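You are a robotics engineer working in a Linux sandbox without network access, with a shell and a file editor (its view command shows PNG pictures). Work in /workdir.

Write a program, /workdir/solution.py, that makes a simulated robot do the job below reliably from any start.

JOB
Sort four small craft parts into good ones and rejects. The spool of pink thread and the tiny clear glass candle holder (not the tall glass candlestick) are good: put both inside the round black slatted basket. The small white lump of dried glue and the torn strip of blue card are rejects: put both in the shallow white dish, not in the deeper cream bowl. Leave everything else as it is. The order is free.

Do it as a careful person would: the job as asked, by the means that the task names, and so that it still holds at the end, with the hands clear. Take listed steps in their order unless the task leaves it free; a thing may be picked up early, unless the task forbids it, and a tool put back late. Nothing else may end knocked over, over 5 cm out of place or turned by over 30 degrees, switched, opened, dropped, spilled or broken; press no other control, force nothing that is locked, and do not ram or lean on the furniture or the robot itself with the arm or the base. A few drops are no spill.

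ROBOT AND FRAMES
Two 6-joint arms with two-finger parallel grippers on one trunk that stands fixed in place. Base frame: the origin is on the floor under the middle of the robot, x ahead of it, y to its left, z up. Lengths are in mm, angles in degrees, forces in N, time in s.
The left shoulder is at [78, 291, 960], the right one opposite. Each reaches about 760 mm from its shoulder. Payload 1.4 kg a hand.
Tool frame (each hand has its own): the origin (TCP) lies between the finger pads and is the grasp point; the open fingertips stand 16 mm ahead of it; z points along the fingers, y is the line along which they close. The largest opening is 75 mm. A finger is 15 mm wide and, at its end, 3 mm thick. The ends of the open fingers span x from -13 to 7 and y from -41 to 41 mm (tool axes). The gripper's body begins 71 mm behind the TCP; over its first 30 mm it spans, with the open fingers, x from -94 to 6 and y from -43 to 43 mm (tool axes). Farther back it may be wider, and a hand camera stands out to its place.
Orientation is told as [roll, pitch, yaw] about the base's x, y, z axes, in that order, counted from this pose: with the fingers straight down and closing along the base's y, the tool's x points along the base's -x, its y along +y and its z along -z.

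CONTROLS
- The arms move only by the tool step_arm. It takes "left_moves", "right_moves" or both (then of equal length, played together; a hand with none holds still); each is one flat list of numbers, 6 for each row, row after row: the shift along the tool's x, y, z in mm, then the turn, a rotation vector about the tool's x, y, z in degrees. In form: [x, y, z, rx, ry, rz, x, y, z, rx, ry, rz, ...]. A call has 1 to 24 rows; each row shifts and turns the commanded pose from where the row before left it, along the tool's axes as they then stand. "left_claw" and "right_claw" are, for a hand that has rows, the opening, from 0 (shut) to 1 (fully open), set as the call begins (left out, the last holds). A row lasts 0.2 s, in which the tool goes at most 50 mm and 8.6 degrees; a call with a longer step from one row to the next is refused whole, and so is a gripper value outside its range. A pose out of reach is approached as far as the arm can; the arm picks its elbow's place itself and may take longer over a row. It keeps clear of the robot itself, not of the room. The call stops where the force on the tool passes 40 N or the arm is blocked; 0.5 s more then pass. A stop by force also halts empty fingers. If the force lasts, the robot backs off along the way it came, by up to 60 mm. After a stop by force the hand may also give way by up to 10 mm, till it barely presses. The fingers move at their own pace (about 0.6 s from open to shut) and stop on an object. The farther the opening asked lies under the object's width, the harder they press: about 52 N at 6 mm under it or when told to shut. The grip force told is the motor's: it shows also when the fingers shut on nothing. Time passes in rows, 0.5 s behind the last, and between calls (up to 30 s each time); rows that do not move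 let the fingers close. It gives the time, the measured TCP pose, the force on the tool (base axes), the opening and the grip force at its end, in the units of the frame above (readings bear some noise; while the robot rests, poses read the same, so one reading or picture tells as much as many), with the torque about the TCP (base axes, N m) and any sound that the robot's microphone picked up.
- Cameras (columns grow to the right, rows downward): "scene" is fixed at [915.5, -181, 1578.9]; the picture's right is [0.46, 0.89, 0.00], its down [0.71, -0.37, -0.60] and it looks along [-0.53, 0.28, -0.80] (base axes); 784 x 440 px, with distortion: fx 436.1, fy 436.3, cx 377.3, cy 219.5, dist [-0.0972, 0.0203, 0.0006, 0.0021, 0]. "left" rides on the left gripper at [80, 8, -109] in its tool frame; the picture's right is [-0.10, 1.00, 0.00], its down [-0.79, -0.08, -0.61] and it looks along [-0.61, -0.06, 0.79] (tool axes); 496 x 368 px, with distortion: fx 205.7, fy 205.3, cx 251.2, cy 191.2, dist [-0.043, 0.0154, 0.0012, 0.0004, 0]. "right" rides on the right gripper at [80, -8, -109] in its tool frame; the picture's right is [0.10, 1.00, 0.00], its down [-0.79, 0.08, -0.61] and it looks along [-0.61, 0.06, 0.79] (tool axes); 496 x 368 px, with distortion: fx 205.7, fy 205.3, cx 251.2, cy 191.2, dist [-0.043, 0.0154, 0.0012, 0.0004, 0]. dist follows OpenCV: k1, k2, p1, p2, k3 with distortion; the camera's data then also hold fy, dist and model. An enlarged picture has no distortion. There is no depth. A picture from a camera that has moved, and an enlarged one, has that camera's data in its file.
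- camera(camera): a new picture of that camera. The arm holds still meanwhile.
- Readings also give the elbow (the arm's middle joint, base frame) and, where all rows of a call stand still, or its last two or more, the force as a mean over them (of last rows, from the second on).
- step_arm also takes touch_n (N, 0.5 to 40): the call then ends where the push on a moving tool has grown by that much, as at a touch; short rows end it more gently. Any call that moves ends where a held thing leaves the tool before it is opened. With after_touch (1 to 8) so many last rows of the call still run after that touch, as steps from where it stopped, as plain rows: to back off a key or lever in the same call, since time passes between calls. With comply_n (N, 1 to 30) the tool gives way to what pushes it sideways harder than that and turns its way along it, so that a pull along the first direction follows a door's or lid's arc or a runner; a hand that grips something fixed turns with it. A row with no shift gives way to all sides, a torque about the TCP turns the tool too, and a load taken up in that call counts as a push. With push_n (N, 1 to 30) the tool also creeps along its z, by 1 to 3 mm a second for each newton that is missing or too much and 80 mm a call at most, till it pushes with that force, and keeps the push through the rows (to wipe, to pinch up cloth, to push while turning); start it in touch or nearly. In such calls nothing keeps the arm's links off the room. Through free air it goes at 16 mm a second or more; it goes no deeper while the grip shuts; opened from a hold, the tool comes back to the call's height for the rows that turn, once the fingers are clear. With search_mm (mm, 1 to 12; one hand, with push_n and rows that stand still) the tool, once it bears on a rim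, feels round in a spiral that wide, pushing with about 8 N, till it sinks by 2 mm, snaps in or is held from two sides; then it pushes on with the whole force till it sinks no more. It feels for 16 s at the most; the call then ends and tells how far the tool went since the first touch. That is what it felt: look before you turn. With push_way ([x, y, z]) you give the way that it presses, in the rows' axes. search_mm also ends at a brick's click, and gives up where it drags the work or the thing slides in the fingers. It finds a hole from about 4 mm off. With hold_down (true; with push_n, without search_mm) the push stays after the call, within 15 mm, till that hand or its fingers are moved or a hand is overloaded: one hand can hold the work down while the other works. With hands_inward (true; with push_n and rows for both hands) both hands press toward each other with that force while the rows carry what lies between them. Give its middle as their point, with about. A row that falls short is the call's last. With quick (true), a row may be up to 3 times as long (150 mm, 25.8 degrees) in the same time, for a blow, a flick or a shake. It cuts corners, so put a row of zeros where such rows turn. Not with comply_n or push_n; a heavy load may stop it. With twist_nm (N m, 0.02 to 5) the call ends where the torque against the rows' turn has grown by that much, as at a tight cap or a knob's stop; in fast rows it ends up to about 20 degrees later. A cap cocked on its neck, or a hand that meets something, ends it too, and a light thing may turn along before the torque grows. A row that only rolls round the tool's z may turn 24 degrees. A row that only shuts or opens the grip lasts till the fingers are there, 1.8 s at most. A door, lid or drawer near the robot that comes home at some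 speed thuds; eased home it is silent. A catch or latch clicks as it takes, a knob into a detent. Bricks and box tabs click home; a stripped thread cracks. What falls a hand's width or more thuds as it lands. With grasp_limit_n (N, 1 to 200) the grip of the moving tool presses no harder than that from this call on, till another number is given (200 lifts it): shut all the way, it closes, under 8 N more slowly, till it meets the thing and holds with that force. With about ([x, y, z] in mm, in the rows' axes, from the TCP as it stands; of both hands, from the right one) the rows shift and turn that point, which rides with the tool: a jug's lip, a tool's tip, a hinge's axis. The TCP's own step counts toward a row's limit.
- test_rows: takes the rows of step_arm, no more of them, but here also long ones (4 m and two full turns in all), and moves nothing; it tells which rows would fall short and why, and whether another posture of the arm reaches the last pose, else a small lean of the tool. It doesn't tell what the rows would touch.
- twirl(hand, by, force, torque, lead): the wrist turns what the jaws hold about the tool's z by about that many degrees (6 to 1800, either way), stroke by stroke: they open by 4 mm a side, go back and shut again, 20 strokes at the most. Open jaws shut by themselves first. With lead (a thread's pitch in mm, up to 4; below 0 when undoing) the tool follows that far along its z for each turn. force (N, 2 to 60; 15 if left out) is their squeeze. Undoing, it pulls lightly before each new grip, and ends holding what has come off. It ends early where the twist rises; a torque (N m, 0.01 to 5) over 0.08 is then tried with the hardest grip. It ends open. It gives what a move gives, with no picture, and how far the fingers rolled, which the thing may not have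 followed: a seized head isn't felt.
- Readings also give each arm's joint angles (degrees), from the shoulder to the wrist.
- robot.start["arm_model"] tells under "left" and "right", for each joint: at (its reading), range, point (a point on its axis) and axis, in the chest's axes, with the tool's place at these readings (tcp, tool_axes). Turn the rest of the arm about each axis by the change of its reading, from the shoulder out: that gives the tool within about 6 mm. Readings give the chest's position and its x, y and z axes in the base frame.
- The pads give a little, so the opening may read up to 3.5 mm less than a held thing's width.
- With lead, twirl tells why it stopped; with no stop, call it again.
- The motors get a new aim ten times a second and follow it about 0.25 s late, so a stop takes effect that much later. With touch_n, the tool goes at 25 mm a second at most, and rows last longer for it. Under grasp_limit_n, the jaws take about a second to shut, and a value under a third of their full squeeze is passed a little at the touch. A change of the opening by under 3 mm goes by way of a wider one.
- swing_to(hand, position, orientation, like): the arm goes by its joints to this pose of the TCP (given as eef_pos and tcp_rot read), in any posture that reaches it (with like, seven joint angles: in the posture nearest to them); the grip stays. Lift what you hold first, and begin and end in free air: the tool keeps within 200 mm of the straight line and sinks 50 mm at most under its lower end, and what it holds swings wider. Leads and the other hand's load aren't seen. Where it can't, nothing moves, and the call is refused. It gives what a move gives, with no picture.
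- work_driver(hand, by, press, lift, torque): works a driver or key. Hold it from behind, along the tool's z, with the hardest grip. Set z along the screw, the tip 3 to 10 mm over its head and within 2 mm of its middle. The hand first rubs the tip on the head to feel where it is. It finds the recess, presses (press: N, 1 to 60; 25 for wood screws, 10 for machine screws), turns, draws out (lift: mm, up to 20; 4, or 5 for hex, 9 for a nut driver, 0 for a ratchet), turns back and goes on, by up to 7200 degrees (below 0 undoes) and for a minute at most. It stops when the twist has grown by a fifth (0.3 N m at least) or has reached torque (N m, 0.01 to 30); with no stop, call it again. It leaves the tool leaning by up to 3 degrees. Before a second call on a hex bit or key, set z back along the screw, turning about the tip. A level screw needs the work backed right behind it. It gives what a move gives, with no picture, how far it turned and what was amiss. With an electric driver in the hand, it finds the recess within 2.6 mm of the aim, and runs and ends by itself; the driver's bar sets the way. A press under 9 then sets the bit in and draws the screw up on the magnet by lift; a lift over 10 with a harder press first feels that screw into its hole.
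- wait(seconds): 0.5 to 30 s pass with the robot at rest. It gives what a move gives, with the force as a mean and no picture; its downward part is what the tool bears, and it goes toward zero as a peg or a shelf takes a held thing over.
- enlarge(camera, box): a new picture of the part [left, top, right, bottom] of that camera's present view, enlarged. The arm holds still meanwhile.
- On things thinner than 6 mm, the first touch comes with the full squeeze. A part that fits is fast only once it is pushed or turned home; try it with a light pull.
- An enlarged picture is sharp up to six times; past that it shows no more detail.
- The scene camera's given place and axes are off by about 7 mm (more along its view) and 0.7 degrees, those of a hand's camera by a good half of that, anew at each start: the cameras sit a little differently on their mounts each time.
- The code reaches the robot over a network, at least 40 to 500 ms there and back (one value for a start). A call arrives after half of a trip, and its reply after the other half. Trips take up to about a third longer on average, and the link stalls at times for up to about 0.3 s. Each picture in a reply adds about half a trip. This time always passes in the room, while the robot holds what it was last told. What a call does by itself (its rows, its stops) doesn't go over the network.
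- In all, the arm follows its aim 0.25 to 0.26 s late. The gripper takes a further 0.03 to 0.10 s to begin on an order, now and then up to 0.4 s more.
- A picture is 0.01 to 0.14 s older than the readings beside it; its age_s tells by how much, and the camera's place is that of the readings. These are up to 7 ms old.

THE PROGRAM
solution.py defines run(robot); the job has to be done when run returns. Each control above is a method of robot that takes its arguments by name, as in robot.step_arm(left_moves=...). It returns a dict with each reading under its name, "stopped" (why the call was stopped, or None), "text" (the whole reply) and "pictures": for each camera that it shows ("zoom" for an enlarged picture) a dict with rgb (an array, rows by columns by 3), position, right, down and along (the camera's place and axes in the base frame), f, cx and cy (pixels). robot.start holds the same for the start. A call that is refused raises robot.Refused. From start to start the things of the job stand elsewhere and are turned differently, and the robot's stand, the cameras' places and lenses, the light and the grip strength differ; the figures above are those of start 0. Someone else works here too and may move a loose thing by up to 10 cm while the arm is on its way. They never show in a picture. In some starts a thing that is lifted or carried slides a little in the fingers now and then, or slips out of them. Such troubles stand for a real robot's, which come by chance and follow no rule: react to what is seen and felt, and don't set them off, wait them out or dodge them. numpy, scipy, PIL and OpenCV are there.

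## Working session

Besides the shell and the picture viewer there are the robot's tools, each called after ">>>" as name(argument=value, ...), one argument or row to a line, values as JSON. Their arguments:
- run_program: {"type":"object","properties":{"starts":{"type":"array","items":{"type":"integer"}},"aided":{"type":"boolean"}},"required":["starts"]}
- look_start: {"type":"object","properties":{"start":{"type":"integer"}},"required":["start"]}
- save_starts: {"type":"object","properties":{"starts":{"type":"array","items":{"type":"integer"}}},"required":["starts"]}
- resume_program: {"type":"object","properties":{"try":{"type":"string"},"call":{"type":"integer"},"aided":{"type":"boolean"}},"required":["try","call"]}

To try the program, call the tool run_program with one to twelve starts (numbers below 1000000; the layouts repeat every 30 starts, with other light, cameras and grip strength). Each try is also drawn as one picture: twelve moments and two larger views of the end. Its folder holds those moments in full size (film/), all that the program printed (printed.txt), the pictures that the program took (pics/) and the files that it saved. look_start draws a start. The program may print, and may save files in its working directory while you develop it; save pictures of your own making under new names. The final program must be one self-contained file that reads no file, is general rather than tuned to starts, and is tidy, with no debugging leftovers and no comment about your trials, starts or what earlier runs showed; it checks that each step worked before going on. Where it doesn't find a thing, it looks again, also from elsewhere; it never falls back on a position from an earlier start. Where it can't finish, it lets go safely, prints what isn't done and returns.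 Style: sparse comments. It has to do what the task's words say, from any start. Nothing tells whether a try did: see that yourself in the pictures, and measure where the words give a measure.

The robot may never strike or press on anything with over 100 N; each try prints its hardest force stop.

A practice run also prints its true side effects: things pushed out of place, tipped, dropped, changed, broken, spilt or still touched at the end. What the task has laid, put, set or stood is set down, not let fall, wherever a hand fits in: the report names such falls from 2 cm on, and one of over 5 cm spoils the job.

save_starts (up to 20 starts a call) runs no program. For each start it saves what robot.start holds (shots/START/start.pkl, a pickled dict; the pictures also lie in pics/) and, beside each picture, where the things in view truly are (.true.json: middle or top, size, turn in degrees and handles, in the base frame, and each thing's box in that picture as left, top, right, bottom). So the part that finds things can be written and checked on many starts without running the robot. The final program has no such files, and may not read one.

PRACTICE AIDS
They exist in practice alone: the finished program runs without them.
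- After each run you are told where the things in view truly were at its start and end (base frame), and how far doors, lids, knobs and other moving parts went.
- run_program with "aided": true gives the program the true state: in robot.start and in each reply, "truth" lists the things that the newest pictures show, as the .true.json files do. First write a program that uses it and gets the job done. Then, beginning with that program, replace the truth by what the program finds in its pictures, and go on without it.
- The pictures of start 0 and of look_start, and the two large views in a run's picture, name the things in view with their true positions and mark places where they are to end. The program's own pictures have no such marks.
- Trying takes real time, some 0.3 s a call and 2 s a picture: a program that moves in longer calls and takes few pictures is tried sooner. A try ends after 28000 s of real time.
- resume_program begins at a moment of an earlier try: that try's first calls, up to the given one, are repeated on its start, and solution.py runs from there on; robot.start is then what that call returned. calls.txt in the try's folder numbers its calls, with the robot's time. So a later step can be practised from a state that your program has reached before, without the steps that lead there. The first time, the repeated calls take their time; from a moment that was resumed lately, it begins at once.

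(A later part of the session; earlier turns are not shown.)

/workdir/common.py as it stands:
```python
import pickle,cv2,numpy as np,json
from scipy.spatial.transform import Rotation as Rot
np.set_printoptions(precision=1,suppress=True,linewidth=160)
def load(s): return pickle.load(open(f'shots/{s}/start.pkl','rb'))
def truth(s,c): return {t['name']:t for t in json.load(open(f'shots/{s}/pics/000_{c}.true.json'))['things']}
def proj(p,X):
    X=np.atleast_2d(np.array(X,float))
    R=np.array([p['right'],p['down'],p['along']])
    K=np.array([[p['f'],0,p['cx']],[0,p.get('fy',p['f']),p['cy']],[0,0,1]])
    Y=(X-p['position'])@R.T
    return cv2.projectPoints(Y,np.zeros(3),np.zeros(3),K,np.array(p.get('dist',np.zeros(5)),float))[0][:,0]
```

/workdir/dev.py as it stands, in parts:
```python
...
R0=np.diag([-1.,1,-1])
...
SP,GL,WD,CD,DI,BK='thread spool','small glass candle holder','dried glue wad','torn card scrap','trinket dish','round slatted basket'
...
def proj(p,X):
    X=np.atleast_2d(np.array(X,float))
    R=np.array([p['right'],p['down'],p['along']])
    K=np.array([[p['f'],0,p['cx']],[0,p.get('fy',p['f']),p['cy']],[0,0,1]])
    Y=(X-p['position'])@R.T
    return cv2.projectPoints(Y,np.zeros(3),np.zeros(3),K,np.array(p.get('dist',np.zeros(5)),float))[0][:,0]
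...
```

View /workdir/v/a.png

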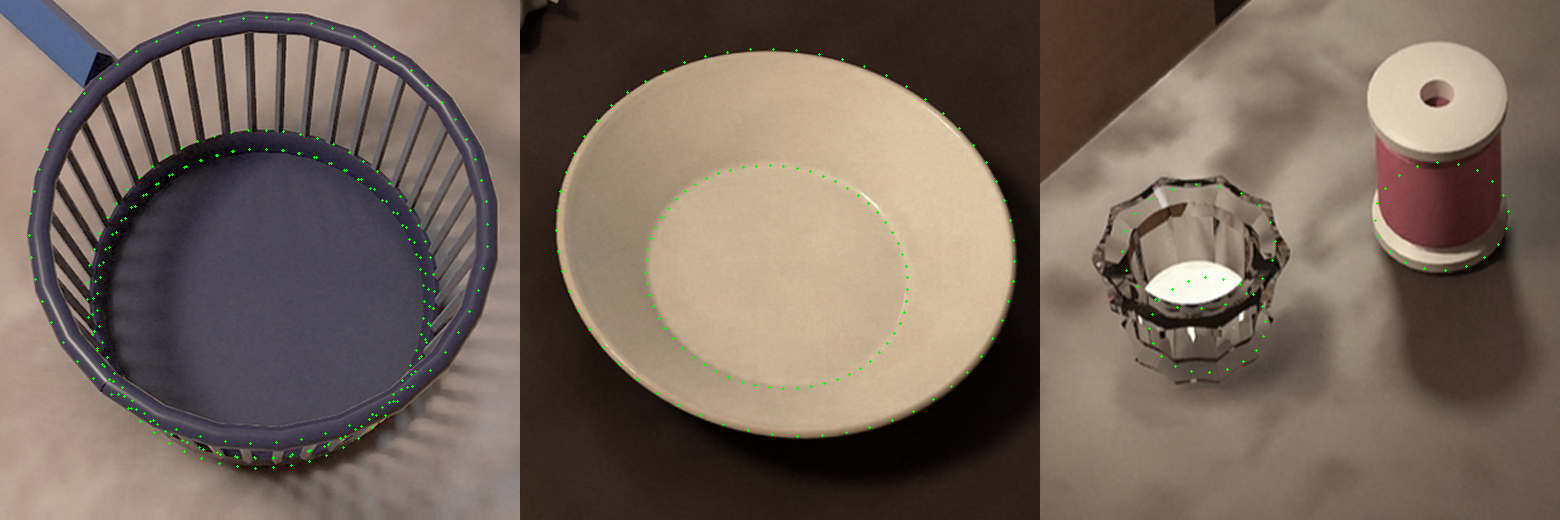

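```bash
cd /workdir; mkdir -p src; cat > src/a_geometry.py <<'E'
"""Sorts four craft parts: spool and candle holder into the basket, glue lump and card into the dish."""
import copy

import cv2
import numpy as np
from scipy.optimize import least_squares
from scipy.spatial.transform import Rotation

TABLE = 750.0
UP = np.array([0.0, 0.0, 1.0])
DOWN = np.diag([-1.0, 1.0, -1.0])

GOALS = {"spool": "basket", "glass": "basket", "card": "dish", "glue": "dish"}
OPENING = {"spool": 54, "glass": 56, "card": 42, "glue": 58}
SQUEEZE = {"spool": 18, "glass": 18, "card": 5, "glue": 14}

# Container walls as (radius, height) of foot and rim, and their half thickness.
WALLS = {"basket": ((59.5, 4.0), (77.0, 72.7), 3.3), "dish": ((32.0, 5.0), (54.0, 23.0), 1.0)}

UPPER_ARM, FOREARM, WRIST, HAND, HAND_OFFSET, SHOULDER_OFFSET = 264.0, 252.2, 73.8, 166.7, 44.0, 20.0
ELBOW_ZERO = 13.8
FULL_GAP = 75.0


def turn(degrees):
    return Rotation.from_rotvec(degrees, degrees=True).as_matrix()


def rotvec(matrix):
    return Rotation.from_matrix(matrix).as_rotvec(degrees=True)


def attitude(heading, tilt, lean=0.0):
    """Tool axes with the fingers tilted from straight down toward the heading, and leant to its left."""
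    angles = np.stack(np.broadcast_arrays(heading, lean, -np.asarray(tilt)), -1)
    return Rotation.from_euler("ZXY", angles, degrees=True).as_matrix() @ DOWN


def level(degrees):
    a = np.radians(degrees)
    return np.stack([np.cos(a), np.sin(a), 0 * a], -1)


def bearing(v):
    return np.degrees(np.arctan2(v[..., 1], v[..., 0]))


def wrap(angle, period=360):
    return (angle + period / 2) % period - period / 2


def norm(v):
    return np.linalg.norm(v, axis=-1)


def grid(*axes):
    return [a.ravel().astype(float) for a in np.meshgrid(*axes, indexing="ij")]


def carried(p, R, points):
    return p[..., None, :] + points @ np.swapaxes(R, -1, -2)


def revolve(profile, n=24):
    return np.vstack([r * level(np.arange(n) * 360 / n) + z * UP for r, z in profile])


SHAPES = {
    "spool": revolve([(14, 0), (14, 43)]),
    "lying spool": revolve([(14, -21.5), (14, 21.5)])[:, [2, 0, 1]] + 14 * UP,
    "glass": revolve([(13.5, 0), (16, 28)]),
    "glue": revolve([(10, 0), (13, 6), (7, 15)], 16),
    "card": np.array([(x, y, z) for x in np.linspace(-34.5, 34.5, 7) for y, z in ((-9, 0), (9, 0), (0, 17.5))]),
    "dish": revolve([(33, 0), (55, 22.6), (54.3, 24)], 72),
    "basket": revolve([(60, 0), (61.5, 13), (79.5, 71), (80, 73), (79, 75.2), (77, 76)], 72),
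}


class Thing:
    def __init__(self, kind, xy, yaw=0.0, lying=False, floor=0.0, score=1.0):
        self.kind, self.yaw, self.lying, self.score = kind, yaw, lying, score
        self.at = np.array([xy[0], xy[1], TABLE + floor])
        self.shape = SHAPES["lying spool" if lying else kind]

    def points(self):
        return carried(self.at, turn(self.yaw * UP), self.shape)

    def holds(self, other):
        return norm((other.at - self.at)[:2]) < WALLS[self.kind][1][0] - 6

    def surface(self, points):
        """Height of a container's inside under the points."""
        (r0, z0), (r1, z1), _ = WALLS[self.kind]
        return TABLE + np.interp(norm((points - self.at)[..., :2]), [r0, r1], [z0, z1])

    def distance(self, points):
        d = points - self.at
        if self.kind in WALLS:
            (r0, z0), (r1, z1), thickness = WALLS[self.kind]
            r, z = np.hypot(d[..., 0], d[..., 1]) - r0, d[..., 2] - z0
            t = np.clip((r * (r1 - r0) + z * (z1 - z0)) / ((r1 - r0) ** 2 + (z1 - z0) ** 2), 0, 1)
            return np.hypot(r - t * (r1 - r0), z - t * (z1 - z0)) - thickness
        length, radius, height = self.shape.max(0)
        along = np.maximum(np.abs(d @ level(self.yaw)) - (length - radius), 0)
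        beside, over = np.hypot(along, d @ level(self.yaw + 90)) - radius, d[..., 2] - height
        return np.where(np.minimum(beside, over) > 0, np.hypot(beside, over), np.maximum(beside, over))


def finger_points(gap, side):
    points = []
    for s in np.arange(0, 73, 4.8):
        back = max(-5 - 1.15 * s, -94)
        for x in np.linspace(7, back, 2 + int(s // 25)):
            for y in (0, np.interp(s, [0, 26, 56, 72], [3, 7.5, 20, 26])):
                points.append((x, side * (gap / 2 + y), 16 - s))
    return np.array(points)


def body_points(gap):
    return np.column_stack(grid([-94, -45, 7], np.linspace(-1, 1, 7) * max(43, gap / 2 + 26), [-56, -72, -90]))


def hand_points(gap):
    camera = np.column_stack(grid([73, 85, 97], [-18, 2], [-129, -117, -104]))
    stalk = np.column_stack(grid(np.arange(-10, 75, 12), [-8], [-114]))
    wrist = revolve([(32, -120), (36, -170)], 8) - [HAND_OFFSET, 0, 0]
    return np.vstack([finger_points(gap, -1), finger_points(gap, 1), body_points(gap), camera, stalk, wrist])


def clearance(points, obstacles):
    gaps = [thing.distance(points).min(-1) for thing in obstacles]
    return np.min(gaps + [np.full(points.shape[:-2], 1e3)], axis=0)
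E
cat > src/b_arm.py <<'E'


class Arm:
    """One arm. Poses are given in the frame of the map; `shift` and `twist` lead there from the readings."""

    def __init__(self, robot, side):
        self.robot, self.side, self.state = robot, side, robot.start
        foot = robot.start["arm_model"][side]["point"][0]
        self.base = np.array(robot.start["chest position"]) + [foot[0], foot[1], 0]
        self.shift, self.twist = np.zeros(3), np.zeros(3)
        self.aim = self.reading()

    def reading(self):
        R = Rotation.from_euler("xyz", self.state[self.side + "_tcp_rot"], degrees=True).as_matrix()
        return np.array(self.state[self.side + "_eef_pos"], float), R @ DOWN

    def pose(self):
        p, R = self.reading()
        return p + self.shift, turn(self.twist) @ R

    @property
    def gap(self):
        return self.state[self.side + "_finger_gap"]

    def as_read(self, p, R):
        return p - self.shift, turn(-self.twist) @ R

    def joints(self, p, R):
        """Swing, shoulder, elbow bend, wrist tilt, yaw and roll for a pose as read, and the arm's stretch."""
        x, y, z = R[..., 0], R[..., 1], R[..., 2]
        w = p - HAND_OFFSET * x - HAND * z - self.base
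        swing = bearing(w)
        out, left = level(swing), level(swing + 90)
        tilt = np.arctan2((z * out).sum(-1), -z[..., 2])
        yaw = np.arcsin(np.clip((z * left).sum(-1), -1, 1))
        back = -np.cos(tilt)[..., None] * out - np.sin(tilt)[..., None] * UP
        roll = np.arctan2((y * back).sum(-1), (x * back).sum(-1))
        r = norm(w[..., :2]) - SHOULDER_OFFSET - WRIST * np.sin(tilt)
        h = w[..., 2] + WRIST * np.cos(tilt)
        stretch = np.hypot(r, h)
        bend = np.arccos(np.clip((stretch ** 2 - UPPER_ARM ** 2 - FOREARM ** 2) / (2 * UPPER_ARM * FOREARM), -1, 1))
        shoulder = np.arctan2(r, h) - np.arctan2(FOREARM * np.sin(bend), UPPER_ARM + FOREARM * np.cos(bend))
        return np.stack([swing, *np.degrees([shoulder, bend, tilt, yaw, roll])], -1), stretch

    def forward(self, q):
        swing, shoulder, bend, tilt, yaw, roll = q
        a, b, c = np.radians([shoulder, shoulder + bend, 180 - tilt])
        r = SHOULDER_OFFSET + UPPER_ARM * np.sin(a) + FOREARM * np.sin(b) + WRIST * np.sin(c)
        h = UPPER_ARM * np.cos(a) + FOREARM * np.cos(b) + WRIST * np.cos(c)
        R = Rotation.from_euler("ZYX", [swing, -tilt, yaw], degrees=True).as_matrix() @ turn(roll * UP) @ DOWN
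        return self.base + r * level(swing) + h * UP + R @ [HAND_OFFSET, 0, HAND], R

    def reaches(self, p, R, slack=3.0):
        q, stretch = self.joints(*self.as_read(p, R))
        pitch = 180 - ELBOW_ZERO - q[..., 1] - q[..., 2] - q[..., 3]
        return ((stretch < 515.5 - slack) & (q[..., 2] < 150) & (np.abs(pitch) < 87 - slack)
                & (np.abs(q[..., 4]) < 80) & (np.abs(q[..., 5]) < 117 - slack))

    def above(self, p, R, height):
        """The pose so much higher, tilted outward as far as the reach demands."""
        p = p + height * UP
        axis = level(bearing(p - self.base) - 90)
        for extra in np.arange(0, 40, 1.5):
            if self.reaches(p, turn(extra * axis) @ R):
                return p, turn(extra * axis) @ R
        while not self.reaches(p, R) and norm((p - self.base)[:2]) > 300:
            p = p - 5 * level(bearing(p - self.base))
        return p, R

    @staticmethod
    def line(start, end, pace):
        (p0, R0), (p1, R1) = start, end
        w = rotvec(R1 @ R0.T)
        n = int(max(norm(p1 - p0) / pace, norm(w) / 6)) + 1
        return [(p0 + (p1 - p0) * t, turn(w * t) @ R0) for t in np.arange(1, n + 1) / n]

    def arc(self, start, end, pace):
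        q0, q1 = (self.joints(*self.as_read(*pose))[0] for pose in (start, end))
        n = int(1.3 * len(self.line(start, end, pace))) + 1
        poses = [self.forward(q0 + (q1 - q0) * t) for t in np.arange(1, n + 1) / n]
        return [(p + self.shift, turn(self.twist) @ R) for p, R in poses]

    def step(self, rows, **options):
        self.state = self.robot.step_arm(**{self.side + "_moves": [float(v) for v in rows]}, **options)
        p, R = self.reading()
        lag, twist = self.aim[0] - p, rotvec(self.aim[1] @ R.T)
        if self.state["stopped"] or norm(lag) > 14:
            self.aim = p, R
        elif norm(twist) > 1.5:
            self.aim = self.aim[0], turn(twist * 1.5 / norm(twist)) @ R
        return not self.state["stopped"]

    def play(self, path, **options):
        """Runs through the poses; false where the arm was stopped."""
        targets = [self.as_read(*pose) for pose in path]
        while targets:
            rows = []
            while targets and len(rows) < 24 * 6:
                piece = self.line(self.aim, targets[0], 45)
                (p0, R0), self.aim = self.aim, piece[0]
                rows += [*(R0.T @ (self.aim[0] - p0)), *rotvec(R0.T @ self.aim[1])]
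                if len(piece) == 1:
                    targets.pop(0)
            if not self.step(rows, **options):
                return False
        return True

    def commanded(self):
        return self.aim[0] + self.shift, turn(self.twist) @ self.aim[1]

    def move(self, p, R, pace=20, **options):
        return self.play(self.line(self.commanded(), (p, R), pace), **options)

    def settle(self, p, R, tolerance=1.5, tries=3):
        """Makes up for what the soft joints leave of the way."""
        for _ in range(tries):
            now, aim = self.pose(), self.commanded()
            miss = p - now[0]
            if norm(miss) < tolerance or norm(aim[0] + miss - p) > 13:
                break
            target = aim[0] + miss, turn(rotvec(R @ now[1].T)) @ aim[1]
            while not self.reaches(*target, slack=0) and norm(target[0] - p) < 15:
                target = target[0] - level(bearing(p - self.base)), target[1]
            if not self.move(*target):
                break
        return norm(p - self.pose()[0])

    def grip(self, gap, rows=1, **options):
        self.step([0] * 6 * rows, **{self.side + "_claw": float(np.clip(gap / FULL_GAP, 0, 1))}, **options)

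    def park(self):
        q = self.joints(*self.reading())[0]
        outward = np.sign(self.base[1])
        tucked = [(self.base + 195 * level(a) + 35 * UP, attitude(a, 5)) for a in (q[0], 25 * outward)]
        self.play(self.arc(self.pose(), tucked[0], 35) + self.arc(*tucked, 35))
E
cat > src/c_view.py <<'E'


def sample(image, uv):
    flat = np.asarray(uv, np.float32).reshape(-1, uv.shape[-2], 2)
    values = cv2.remap(image, flat, None, cv2.INTER_LINEAR, borderMode=cv2.BORDER_CONSTANT)
    return values.reshape(uv.shape[:-1] + image.shape[2:])


def blur(image, sigma):
    return cv2.GaussianBlur(image, (0, 0), sigma)


def disc(radius):
    size = 2 * int(round(radius)) + 1
    return cv2.getStructuringElement(cv2.MORPH_ELLIPSE, (size, size))


class View:
    """A picture with its camera."""

    def __init__(self, picture):
        self.rgb = np.asarray(picture["rgb"])
        self.position = np.array(picture["position"], float)
        self.axes = np.array([picture["right"], picture["down"], picture["along"]], float)
        self.f = np.array([picture["f"], picture.get("fy", picture["f"])])
        self.centre = np.array([picture["cx"], picture["cy"]])
        self.dist = picture.get("dist", np.zeros(5))
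        self.size = np.array(self.rgb.shape[1::-1])
        self.clear = np.zeros(self.rgb.shape[:2], np.float32)
        self.clear[4:-4, 4:-4] = 1

    def moved(self, pivot, twist, shift):
        view, Q = copy.copy(self), turn(twist)
        view.position, view.axes = pivot + shift + Q @ (self.position - pivot), self.axes @ Q.T
        return view

    def depth(self, points):
        return (points - self.position) @ self.axes[2]

    def project(self, points):
        d = (points - self.position) @ self.axes.T
        x, y = (np.clip(d[..., i] / np.maximum(d[..., 2], 1e-3), -4, 4) for i in (0, 1))
        k1, k2, p1, p2, _ = self.dist
        r2 = x * x + y * y
        k = 1 + r2 * (k1 + r2 * k2)
        u = x * k + 2 * p1 * x * y + p2 * (r2 + 2 * x * x)
        v = y * k + 2 * p2 * x * y + p1 * (r2 + 2 * y * y)
        return np.stack([u, v], -1) * self.f + self.centre

    def hide(self, points, margin):
        hull = cv2.convexHull(self.project(points).round().astype(np.int32))
        cv2.fillConvexPoly(self.clear, hull, 0)
        cv2.polylines(self.clear, [hull], True, 0, int(2 * margin * self.f[0] / self.depth(points).mean()) + 1)

    def outline(self, points, spacing):
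        """Evenly spaced points on a convex thing's outline, with the outward normals in the picture."""
        points = points[self.depth(points) > 15]
        if len(points) < 10:
            return np.zeros((0, 3)), np.zeros((0, 2))
        uv = self.project(points)
        ring = cv2.convexHull(uv.astype(np.float32), returnPoints=False)[:, 0]
        ring = np.append(ring, ring[0])
        run = np.concatenate([[0], np.cumsum(norm(np.diff(points[ring], axis=0)))])
        at = np.arange(0, run[-1], spacing)
        here, ahead = (np.column_stack([np.interp(s, run, c) for c in points[ring].T]) for s in (at, at + 0.5))
        tangent = self.project(ahead) - self.project(here)
        normals = tangent[:, ::-1] * [1, -1] / (norm(tangent)[:, None] + 1e-9)
        return here, normals * np.sign(np.median(((self.project(here) - uv.mean(0)) * normals).sum(1)))

    def relief(self, kind, distance):
        """A picture in which that container is higher than its surroundings."""
        red = np.log(blur(self.rgb[..., 0].astype(np.float32), 0.7) + 12)
        if kind == "dish":
            return red
        return cv2.morphologyEx(-red, cv2.MORPH_CLOSE, disc(min(5 * self.f[0] / distance, 16)))


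def edge_points(relief, clear, uv, normals, reach, least):
    """The steepest outward fall near each point, and whether there is one."""
    offsets = np.arange(-reach, reach + 0.01, 0.25)
    line = uv[:, None] + offsets[:, None] * normals[:, None]
    fall = sample(relief, line - normals[:, None]) - sample(relief, line + normals[:, None])
    fall *= sample(clear, line) > 0.99
    best = (fall * (1 - 0.4 * (offsets / reach) ** 2)).argmax(1)
    rows = np.arange(len(uv))
    return line[rows, best], (fall[rows, best] > least) & (best > 0) & (best < len(offsets) - 1)


def jacobian(function, x):
    base = function(x)
    return np.stack([(function(x + 0.05 * e) - base) / 0.05 for e in np.eye(len(x))], -1)


def align(outlines, place, spread, clear, least=0.12):
    """Finds the parameters with which `place(x, i, points)` lays outline i on the edges of its relief.

    Each outline is (function of x giving points and normals, relief). Gives x and each outline's match.
    """
    rng = np.random.default_rng(0)
    x = np.zeros(len(spread))
    for scale, width in ((1.2, 3.0), (0.6, 2.5), (0.35, 1.5), (0.2, 1.0)):
        trials = rng.normal(size=(2500, len(x))) * spread * scale * rng.uniform(0.3, 1, (2500, 1))
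        trials[0] = 0
        score = -0.15 * (((x + trials) / spread) ** 2).sum(1)
        for i, (curve, relief) in enumerate(outlines):
            points, normals = curve(x)
            if len(points):
                uv = place(x, i, points) + np.einsum("nij,tj->tni", jacobian(lambda y: place(y, i, points), x), trials)
                soft, step = blur(relief, width), 1.3 * width * normals
                fall = np.clip(sample(soft, uv - step) - sample(soft, uv + step), -least, 3 * least) - least
                score += (fall * (sample(clear, uv) > 0.99)).sum(1) / (3 * least)
        x = x + trials[score.argmax()]
    match = np.zeros(len(outlines))
    for reach in (5, 4, 3, 2.5, 2.5):
        found = []
        for i, (curve, relief) in enumerate(outlines):
            points, normals = curve(x)
            seen = sample(clear, place(x, i, points)) > 0.99 if len(points) else np.zeros(0, bool)
            match[i] = 0
            if seen.sum() >= 12:
                points, normals = points[seen], normals[seen]
                uv = place(x, i, points)
                edges, good = edge_points(relief, clear, uv, normals, reach, least)
                match[i] = (good & (norm(edges - uv) < 1.6)).mean()
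                if good.mean() > 0.4:
                    found.append((i, points[good], normals[good], edges[good]))
        if not found:
            break

        def misfit(y):
            gaps = np.concatenate([((place(y, i, P) - edges) * n).sum(1) for i, P, n, edges in found])
            return np.concatenate([np.sign(gaps) * np.sqrt(np.log1p((gaps / (0.3 * reach)) ** 2)), y / spread])

        x = least_squares(misfit, x, max_nfev=15).x
    return x, match


def fit_mount(view, p, R):
    """How far the hand camera sits from its stated place, from the outline of the open fingers."""
    outer = np.array([(7, 40.3, 15), (7, 42.5, 3), (7, 44.7, -10), (7, 57.2, -40)])
    inner = np.array([(-7.5, 38, 15), (-18, 38, 3), (-26, 38, -10)])
    relief = -np.log(blur(view.rgb[..., 0].astype(np.float32), 0.6) + 12)

    def place(x, _, points):
        return view.project(carried(p, R, points - x))

    def finger(side):
        points, normals = [[7.2, 39 * side, 16]], [[0, -1]]
        for edge, outward in ((outer, side), (inner, -side)):
            edge = edge * [1, side, 1]
            for a, b in zip(edge, edge[1:]):
                du, dv = np.diff(place(0, 0, np.array([a, b])), axis=0)[0]
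                points += [a + (b - a) * t for t in np.arange(0.06, 1, 0.125)]
                normals += [np.array([dv, -du]) / np.hypot(du, dv) * np.sign(dv) * outward] * 8
        return lambda x: (np.array(points), np.array(normals))

    x, match = align([(finger(side), relief) for side in (-1, 1)], place, np.full(3, 4.0), view.clear, 0.07)
    return x, match.min()


def fit_containers(view, pivot, containers, spread):
    """The camera's twist and shift that lay the containers on their pictures; their own shifts and matches."""
    def camera(x):
        return view.moved(pivot, x[:3], x[3:6])

    def slide(x, i):
        return np.append(x[6 + 2 * i:8 + 2 * i], 0)

    def place(x, i, points):
        return camera(x).project(points + slide(x, i))

    def curve(i):
        def outline(x):
            points, normals = camera(x).outline(containers[i].points() + slide(x, i), 5)
            return points - slide(x, i), normals
        return outline

    outlines = [(curve(i), view.relief(c.kind, norm(c.at - view.position))) for i, c in enumerate(containers)]
    x, match = align(outlines, place, np.asarray(spread, float), view.clear)
    return x[:3], x[3:6], [slide(x, i) for i in range(len(containers))], match
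E
cat > t_fit.py <<'E'
import pickle,time,sys
exec(open('src/a_geometry.py').read()+open('src/b_arm.py').read()+open('src/c_view.py').read())
from dev import pose,DI,BK
from common import load
np.set_printoptions(precision=1,suppress=True,linewidth=200)
for run in ['007_start3','007_start6','007_start1']:
    log=pickle.load(open(f'runs/{run}/log.pkl','rb'));T={t['name']:t for t in log[0][1]['truth']}
    C=[Thing('dish',T[DI]['centre']),Thing('basket',T[BK]['centre'])]
    print(run);tiles=[]
    for tag,d in log:
        if 'right' in d['pictures']:
            p,R=pose(d['state'],'right');v=View(d['pictures']['right'])
            t=time.time();m,mm=fit_mount(v,p,R)
            v.position=v.position+R@m
            for s in(-1,1): v.hide(carried(p,R,finger_points(75,s)),2)
            v.hide(carried(p,R,body_points(75)),2)
            tw,sh,sl,ma=fit_containers(v,p,C,[3,3,3,8,8,6,2,2,2,2])
            print('mount',m,'%.2f'%mm,'twist(tool)',R.T@tw,'shift',sh,'slide',sl[0][:2],sl[1][:2],ma.round(2)*100,'%.1fs'%(time.time()-t))
            w=v.moved(p,tw,sh);im=(v.rgb[...,::-1]*(.6+.4*v.clear[...,None])).astype(np.uint8).copy()
            for c,s in zip(C,sl):
                for u in w.project(w.outline(c.points()+s,5)[0]): cv2.circle(im,tuple(u.round().astype(int)),0,(0,255,0),-1)
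            tiles.append(im[:240])
    cv2.imwrite(f'v/f{run[-1]}.png',np.vstack([np.hstack(tiles[i:i+3]) for i in range(0,12,3)]))
E
python3 t_fit.py
```

```text
007_start3
mount [-0.1 -2.3 -3.2] 0.88 twist(tool) [-1.9  3.7  3.4] shift [-1.4  3.4  2.3] slide [ 0.3 -1.1] [-0.2  0.9] [100. 100.] 0.2s
mount [ 0.6 -2.  -3.1] 0.98 twist(tool) [-2.   1.8  2.4] shift [-13.7  -2.4  -0.1] slide [-1.4  1.8] [ 2.3 -1.6] [ 95. 100.] 0.2s
mount [ 0.8 -1.8 -2.6] 1.00 twist(tool) [-2.   1.   3.4] shift [-11.6  -5.2   2.7] slide [-1.3  1.8] [ 2.1 -1.5] [100.  92.] 0.2s
mount [ 1.  -1.9 -3.4] 0.93 twist(tool) [-4.2 -1.6  4.7] shift [-13.2  -9.   -6.9] slide [-1.1  1.2] [ 1.9 -0.6] [82. 94.] 0.2s
mount [-0.  -2.4 -3.1] 1.00 twist(tool) [-2.4  2.1  2.2] shift [-8.2 -9.6 -4.2] slide [-1.7  2.6] [ 2.2 -2. ] [99. 97.] 0.2s
mount [ 0.1 -2.  -2.6] 0.83 twist(tool) [-2.4  1.7  2.3] shift [-12.1  -6.4   0.1] slide [-1.7  2.2] [ 2.4 -1.8] [ 96. 100.] 0.2s
mount [-0.1 -2.5 -2. ] 0.73 twist(tool) [-0.6  3.   1.7] shift [-8.9 -5.3 -3.4] slide [-2.3  2.8] [ 2.8 -2.5] [100. 100.] 0.2s
mount [ 0.6 -2.2 -3.3] 0.98 twist(tool) [-2.6  1.8  1.7] shift [-7.  -7.1 -2.2] slide [-1.4  1.9] [ 1.8 -1.5] [100.  90.] 0.2s
mount [ 0.8 -2.4 -4.1] 0.44 twist(tool) [-2.6  2.2  3.1] shift [-9.  -2.3  3. ] slide [-1.4  1.4] [ 2.  -1.3] [100.  98.] 0.2s
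mount [-7.5  3.1 11.9] 0.44 twist(tool) [-2.1  1.6  3. ] shift [-20.2 -10.4  15.7] slide [-1.2  1.6] [ 2.5 -0.9] [100.  96.] 0.2s
mount [ 0.1 -2.5 -3.2] 0.88 twist(tool) [-2.5  1.9  2.2] shift [-11.1  -6.1   0.1] slide [-2.   2.3] [ 2.7 -1.9] [ 97. 100.] 0.2s
mount [ 0.1 -2.  -3.2] 0.95 twist(tool) [-2.2  1.8  2.4] shift [-9.3 -8.9 -0.1] slide [-1.6  2.3] [ 2.1 -1.7] [100. 100.] 0.2s
mount [ 0.5 -1.7 -4.2] 0.98 twist(tool) [-4.2  1.4  3.5] shift [ -6.4 -10.1  -6.2] slide [-0.9  1.6] [ 1.3 -0.9] [100.  79.] 0.2s
mount [ 0.1 -2.1 -2.3] 0.95 twist(tool) [-1.   2.9  3.1] shift [-9.9 -1.5 -1.5] slide [-0.  0.] [0.6 0.1] [ 0. 99.] 0.2s
mount [-0.1 -2.4 -3.1] 0.95 twist(tool) [-1.5  2.6  3.2] shift [-4.7 -4.  -2.9] slide [ 0. -0.] [0.3 0.3] [ 0. 93.] 0.2s
007_start6
mount [-3.5 -0.1  3.8] 0.76 twist(tool) [2.1 1.2 1.7] shift [ 0.6 -0.7  0.1] slide [ 0.4 -0.5] [-0.4  0.6] [100. 100.] 0.2s
mount [-3.9  0.1  3.9] 0.98 twist(tool) [ 3.  -2.1  0. ] shift [-9.8 -1.5  1.1] slide [-1.7  0.9] [ 2.4 -0.8] [100. 100.] 0.2s
mount [-3.5 -0.3  5. ] 0.98 twist(tool) [ 0.8  1.6 -0.1] shift [-6.  -6.1  2.2] slide [-1.4  1.3] [ 1.8 -0.9] [100.  87.] 0.2s
mount [-3.3 -0.9  3.8] 0.68 twist(tool) [2.7 1.4 1.4] shift [-8.4 -4.3 -4.3] slide [-1.5  1.1] [ 2.  -0.8] [100. 100.] 0.2s
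mount [-3.2  0.2  3.7] 0.66 twist(tool) [ 3.5 -1.4  1. ] shift [-8.1  1.4 -0.1] slide [-1.4  0.4] [ 1.9 -0.5] [100. 100.] 0.2s
mount [-3.5 -0.5  4.2] 0.98 twist(tool) [2.1 1.6 0.3] shift [-8.9 -3.3 -4.2] slide [-1.7  0.6] [ 2.3 -0.4] [100.  97.] 0.2s
mount [-3.4  0.   3.3] 0.44 twist(tool) [3.  0.9 0.6] shift [-6.7 -1.4  7.3] slide [-1.6  0.5] [ 2.  -0.5] [100.  99.] 0.2s
mount [-2.8 -1.   3.5] 0.93 twist(tool) [-1.9  2.   1.4] shift [ 0.1 -6.7 -1.2] slide [-1.   1.1] [ 1.  -0.7] [100.  74.] 0.2s
mount [-3.2 -0.5  4. ] 0.95 twist(tool) [1.6 2.4 0.3] shift [-6.8 -3.4  1.2] slide [-1.3  1.1] [ 1.8 -0.9] [100.  98.] 0.2s
mount [-3.4 -0.5  4.5] 1.00 twist(tool) [-0.2  2.4 -0.3] shift [-3.5 -6.9  2. ] slide [-2.2  1.5] [ 2.4 -1. ] [100.  88.] 0.2s
mount [-4.  -0.1  4.8] 1.00 twist(tool) [ 3.6 -0.2 -0.6] shift [-5.9 -2.3 -4.1] slide [-2.7  1.4] [ 3.1 -1.3] [100. 100.] 0.2s
mount [-3.7 -0.5  4.7] 1.00 twist(tool) [2.  1.4 0.2] shift [-8.4 -3.5  0.3] slide [-1.5  0.1] [2.  0.1] [100.  94.] 0.2s
mount [-2.9 -1.3  3.3] 0.95 twist(tool) [-1.1  2.7  1.1] shift [-1.1 -6.6 -2.7] slide [-0.6  1.1] [ 0.7 -0.7] [100.  72.] 0.2s
mount [-3.8 -0.8  4.6] 1.00 twist(tool) [1.7 1.5 0.7] shift [-10.5  -3.6  -3.1] slide [-1.   0.5] [ 1.7 -0.3] [92. 93.] 0.2s
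mount [-3.5 -0.4  3.7] 0.98 twist(tool) [3.1 0.4 2.2] shift [-12.7  -0.6   2.5] slide [-2.   0.5] [ 2.8 -0.5] [100.  95.] 0.2s
007_start1
mount [-2.3  2.4  4.7] 0.44 twist(tool) [-2.3  3.   2.2] shift [ 7.2  7.3 -1.3] slide [-0.4 -0.5] [0. 0.] [92.  0.] 0.2s
mount [-2.5  1.7  6.5] 0.98 twist(tool) [2.9 3.9 2.3] shift [-5.9 -4.3 -7.4] slide [-1.9  1.2] [ 2.3 -0.9] [100.  99.] 0.2s
mount [-2.6  1.5  6.9] 0.95 twist(tool) [2.8 4.  2.2] shift [-7.3 -2.7 -6.8] slide [-1.9  1.1] [ 2.3 -0.9] [100. 100.] 0.2s
mount [-2.9  1.6  6.5] 0.54 twist(tool) [3.5 3.8 3. ] shift [-6.7 -3.1 -2.3] slide [-1.8  1. ] [ 2.2 -0.8] [100.  95.] 0.2s
mount [-2.7  1.8  6.2] 0.98 twist(tool) [2.4 3.8 2.7] shift [-8.4 -4.1 -6.9] slide [-1.8  1.1] [ 2.3 -0.8] [100. 100.] 0.2s
mount [-2.2  2.6  5.6] 0.98 twist(tool) [3.7 0.3 1. ] shift [-8.3 -4.5  1.1] slide [-1.   1.1] [ 1.5 -0.8] [ 94. 100.] 0.2s
mount [ 10.8  -7.  -16.1] 0.51 twist(tool) [3.2 5.  2.7] shift [ 12.6   7.1 -16.4] slide [-1.9 -0.4] [ 1.1 -0.1] [100.  84.] 0.2s
mount [-2.3  2.1  5.6] 0.73 twist(tool) [2.4 2.5 2.7] shift [-6.3 -3.3 -2.2] slide [-1.3  0.6] [ 1.7 -0.4] [100.  94.] 0.2s
mount [-3.4  1.6  4.2] 0.76 twist(tool) [3.3 3.  3.1] shift [-8.5 -4.7 -6. ] slide [-1.8  1. ] [ 2.3 -0.7] [100.  99.] 0.2s
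mount [-3.8  2.6  4.5] 0.80 twist(tool) [2.2 3.2 2.8] shift [-9.3 -3.7 -1.6] slide [-1.2 -0. ] [1.8 0.3] [100. 100.] 0.2s
mount [-2.8  2.   6. ] 0.76 twist(tool) [3.5 2.3 1.8] shift [-8.7 -0.9  6.6] slide [-1.5  0.5] [ 2.  -0.4] [96. 96.] 0.2s
mount [-2.6  2.1  5.9] 1.00 twist(tool) [0.6 3.9 1.6] shift [-5.1 -7.  -2.2] slide [-1.4  1.6] [ 1.7 -1.2] [100.  97.] 0.2s
mount [-2.8  1.   7. ] 0.98 twist(tool) [2.3 3.7 2.1] shift [-6.3 -5.7 -7.7] slide [-1.9  0.8] [ 2.3 -0.5] [ 99. 100.] 0.2s
mount [-2.3  2.3  6. ] 1.00 twist(tool) [2.2 3.2 2.2] shift [-8.3 -3.2 -1.2] slide [-1.7  0.3] [ 2.2 -0.1] [97. 97.] 0.3s
mount [-2.2  1.5  5.4] 0.93 twist(tool) [2.4 3.1 3.3] shift [-8.  -3.7 -1.2] slide [-1.  -0.3] [1.5 0.5] [100.  98.] 0.2s
```

```bash
cd /workdir && ls -la . src runs | head -80 && cat src/a_geometry.py
```

```text
.:
total 84
drwxr-xr-x  9 agent agent 4096 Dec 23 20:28 .
drwxr-xr-x 22 root  root  4096 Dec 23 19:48 ..
drwxr-xr-x  2 agent agent 4096 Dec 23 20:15 __pycache__
-rw-r--r--  1 agent agent 1095 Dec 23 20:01 a1.py
-rw-r--r--  1 agent agent 3967 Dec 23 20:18 calib.py
-rw-r--r--  1 agent agent  640 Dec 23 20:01 common.py
-rw-r--r--  1 agent agent  872 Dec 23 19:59 crops.py
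-rw-r--r--  1 agent agent 4003 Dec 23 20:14 dev.py
-rw-r--r--  1 agent agent 2833 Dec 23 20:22 fing.py
-rw-r--r--  1 agent agent  391 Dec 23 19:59 mont.py
drwxr-xr-x  2 agent agent 4096 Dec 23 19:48 pics
-rw-r--r--  1 agent agent 1594 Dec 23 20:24 prof.py
drwxr-xr-x  9 agent agent 4096 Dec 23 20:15 runs
drwxr-xr-x 42 agent agent 4096 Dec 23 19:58 shots
-rw-r--r--  1 agent agent  692 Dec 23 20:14 solution.py
drwxr-xr-x  2 agent agent 4096 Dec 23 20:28 src
drwxr-xr-x  3 agent agent 4096 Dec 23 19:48 start0
-rw-r--r--  1 agent agent  569 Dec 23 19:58 summ.py
-rw-r--r--  1 agent agent  210 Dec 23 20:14 t.py
-rw-r--r--  1 agent agent 1415 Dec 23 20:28 t_fit.py
drwxr-xr-x  2 agent agent 4096 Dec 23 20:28 v

runs:
total 36
drwxr-xr-x 9 agent agent 4096 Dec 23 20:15 .
drwxr-xr-x 9 agent agent 4096 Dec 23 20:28 ..
drwxr-xr-x 4 agent agent 4096 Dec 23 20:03 003_start0
drwxr-xr-x 4 agent agent 4096 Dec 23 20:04 004_start0
drwxr-xr-x 4 agent agent 4096 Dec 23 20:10 005_start4
drwxr-xr-x 4 agent agent 4096 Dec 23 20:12 006_start4
drwxr-xr-x 4 agent agent 4096 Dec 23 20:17 007_start1
drwxr-xr-x 4 agent agent 4096 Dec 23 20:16 007_start3
drwxr-xr-x 4 agent agent 4096 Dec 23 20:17 007_start6

src:
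total 36
drwxr-xr-x 2 agent agent 4096 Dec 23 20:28 .
drwxr-xr-x 9 agent agent 4096 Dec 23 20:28 ..
-rw-r--r-- 1 agent agent 4892 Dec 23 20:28 a_geometry.py
-rw-r--r-- 1 agent agent 6358 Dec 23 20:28 b_arm.py
-rw-r--r-- 1 agent agent 8252 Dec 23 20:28 c_view.py
"""Sorts four craft parts: spool and candle holder into the basket, glue lump and card into the dish."""
import copy

import cv2
import numpy as np
from scipy.optimize import least_squares
from scipy.spatial.transform import Rotation

TABLE = 750.0
UP = np.array([0.0, 0.0, 1.0])
DOWN = np.diag([-1.0, 1.0, -1.0])

GOALS = {"spool": "basket", "glass": "basket", "card": "dish", "glue": "dish"}
OPENING = {"spool": 54, "glass": 56, "card": 42, "glue": 58}
SQUEEZE = {"spool": 18, "glass": 18, "card": 5, "glue": 14}

# Container walls as (radius, height) of foot and rim, and their half thickness.
WALLS = {"basket": ((59.5, 4.0), (77.0, 72.7), 3.3), "dish": ((32.0, 5.0), (54.0, 23.0), 1.0)}

UPPER_ARM, FOREARM, WRIST, HAND, HAND_OFFSET, SHOULDER_OFFSET = 264.0, 252.2, 73.8, 166.7, 44.0, 20.0
ELBOW_ZERO = 13.8
FULL_GAP = 75.0


def turn(degrees):
    return Rotation.from_rotvec(degrees, degrees=True).as_matrix()


def rotvec(matrix):
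    return Rotation.from_matrix(matrix).as_rotvec(degrees=True)


def attitude(heading, tilt, lean=0.0):
    """Tool axes with the fingers tilted from straight down toward the heading, and leant to its left."""
    angles = np.stack(np.broadcast_arrays(heading, lean, -np.asarray(tilt)), -1)
    return Rotation.from_euler("ZXY", angles, degrees=True).as_matrix() @ DOWN


def level(degrees):
    a = np.radians(degrees)
    return np.stack([np.cos(a), np.sin(a), 0 * a], -1)


def bearing(v):
    return np.degrees(np.arctan2(v[..., 1], v[..., 0]))


def wrap(angle, period=360):
    return (angle + period / 2) % period - period / 2


def norm(v):
    return np.linalg.norm(v, axis=-1)


def grid(*axes):
    return [a.ravel().astype(float) for a in np.meshgrid(*axes, indexing="ij")]


def carried(p, R, points):
    return p[..., None, :] + points @ np.swapaxes(R, -1, -2)


def revolve(profile, n=24):
    return np.vstack([r * level(np.arange(n) * 360 / n) + z * UP for r, z in profile])


SHAPES = {
    "spool": revolve([(14, 0), (14, 43)]),
    "lying spool": revolve([(14, -21.5), (14, 21.5)])[:, [2, 0, 1]] + 14 * UP,
    "glass": revolve([(13.5, 0), (16, 28)]),
    "glue": revolve([(10, 0), (13, 6), (7, 15)], 16),
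    "card": np.array([(x, y, z) for x in np.linspace(-34.5, 34.5, 7) for y, z in ((-9, 0), (9, 0), (0, 17.5))]),
    "dish": revolve([(33, 0), (55, 22.6), (54.3, 24)], 72),
    "basket": revolve([(60, 0), (61.5, 13), (79.5, 71), (80, 73), (79, 75.2), (77, 76)], 72),
}


class Thing:
    def __init__(self, kind, xy, yaw=0.0, lying=False, floor=0.0, score=1.0):
        self.kind, self.yaw, self.lying, self.score = kind, yaw, lying, score
        self.at = np.array([xy[0], xy[1], TABLE + floor])
        self.shape = SHAPES["lying spool" if lying else kind]

    def points(self):
        return carried(self.at, turn(self.yaw * UP), self.shape)

    def holds(self, other):
        return norm((other.at - self.at)[:2]) < WALLS[self.kind][1][0] - 6

    def surface(self, points):
        """Height of a container's inside under the points."""
        (r0, z0), (r1, z1), _ = WALLS[self.kind]
        return TABLE + np.interp(norm((points - self.at)[..., :2]), [r0, r1], [z0, z1])

    def distance(self, points):
        d = points - self.at
        if self.kind in WALLS:
            (r0, z0), (r1, z1), thickness = WALLS[self.kind]
            r, z = np.hypot(d[..., 0], d[..., 1]) - r0, d[..., 2] - z0
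            t = np.clip((r * (r1 - r0) + z * (z1 - z0)) / ((r1 - r0) ** 2 + (z1 - z0) ** 2), 0, 1)
            return np.hypot(r - t * (r1 - r0), z - t * (z1 - z0)) - thickness
        length, radius, height = self.shape.max(0)
        along = np.maximum(np.abs(d @ level(self.yaw)) - (length - radius), 0)
        beside, over = np.hypot(along, d @ level(self.yaw + 90)) - radius, d[..., 2] - height
        return np.where(np.minimum(beside, over) > 0, np.hypot(beside, over), np.maximum(beside, over))


def finger_points(gap, side):
    points = []
    for s in np.arange(0, 73, 4.8):
        back = max(-5 - 1.15 * s, -94)
        for x in np.linspace(7, back, 2 + int(s // 25)):
            for y in (0, np.interp(s, [0, 26, 56, 72], [3, 7.5, 20, 26])):
                points.append((x, side * (gap / 2 + y), 16 - s))
    return np.array(points)


def body_points(gap):
    return np.column_stack(grid([-94, -45, 7], np.linspace(-1, 1, 7) * max(43, gap / 2 + 26), [-56, -72, -90]))


def hand_points(gap):
    camera = np.column_stack(grid([73, 85, 97], [-18, 2], [-129, -117, -104]))
    stalk = np.column_stack(grid(np.arange(-10, 75, 12), [-8], [-114]))
    wrist = revolve([(32, -120), (36, -170)], 8) - [HAND_OFFSET, 0, 0]
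    return np.vstack([finger_points(gap, -1), finger_points(gap, 1), body_points(gap), camera, stalk, wrist])


def clearance(points, obstacles):
    gaps = [thing.distance(points).min(-1) for thing in obstacles]
    return np.min(gaps + [np.full(points.shape[:-2], 1e3)], axis=0)
```

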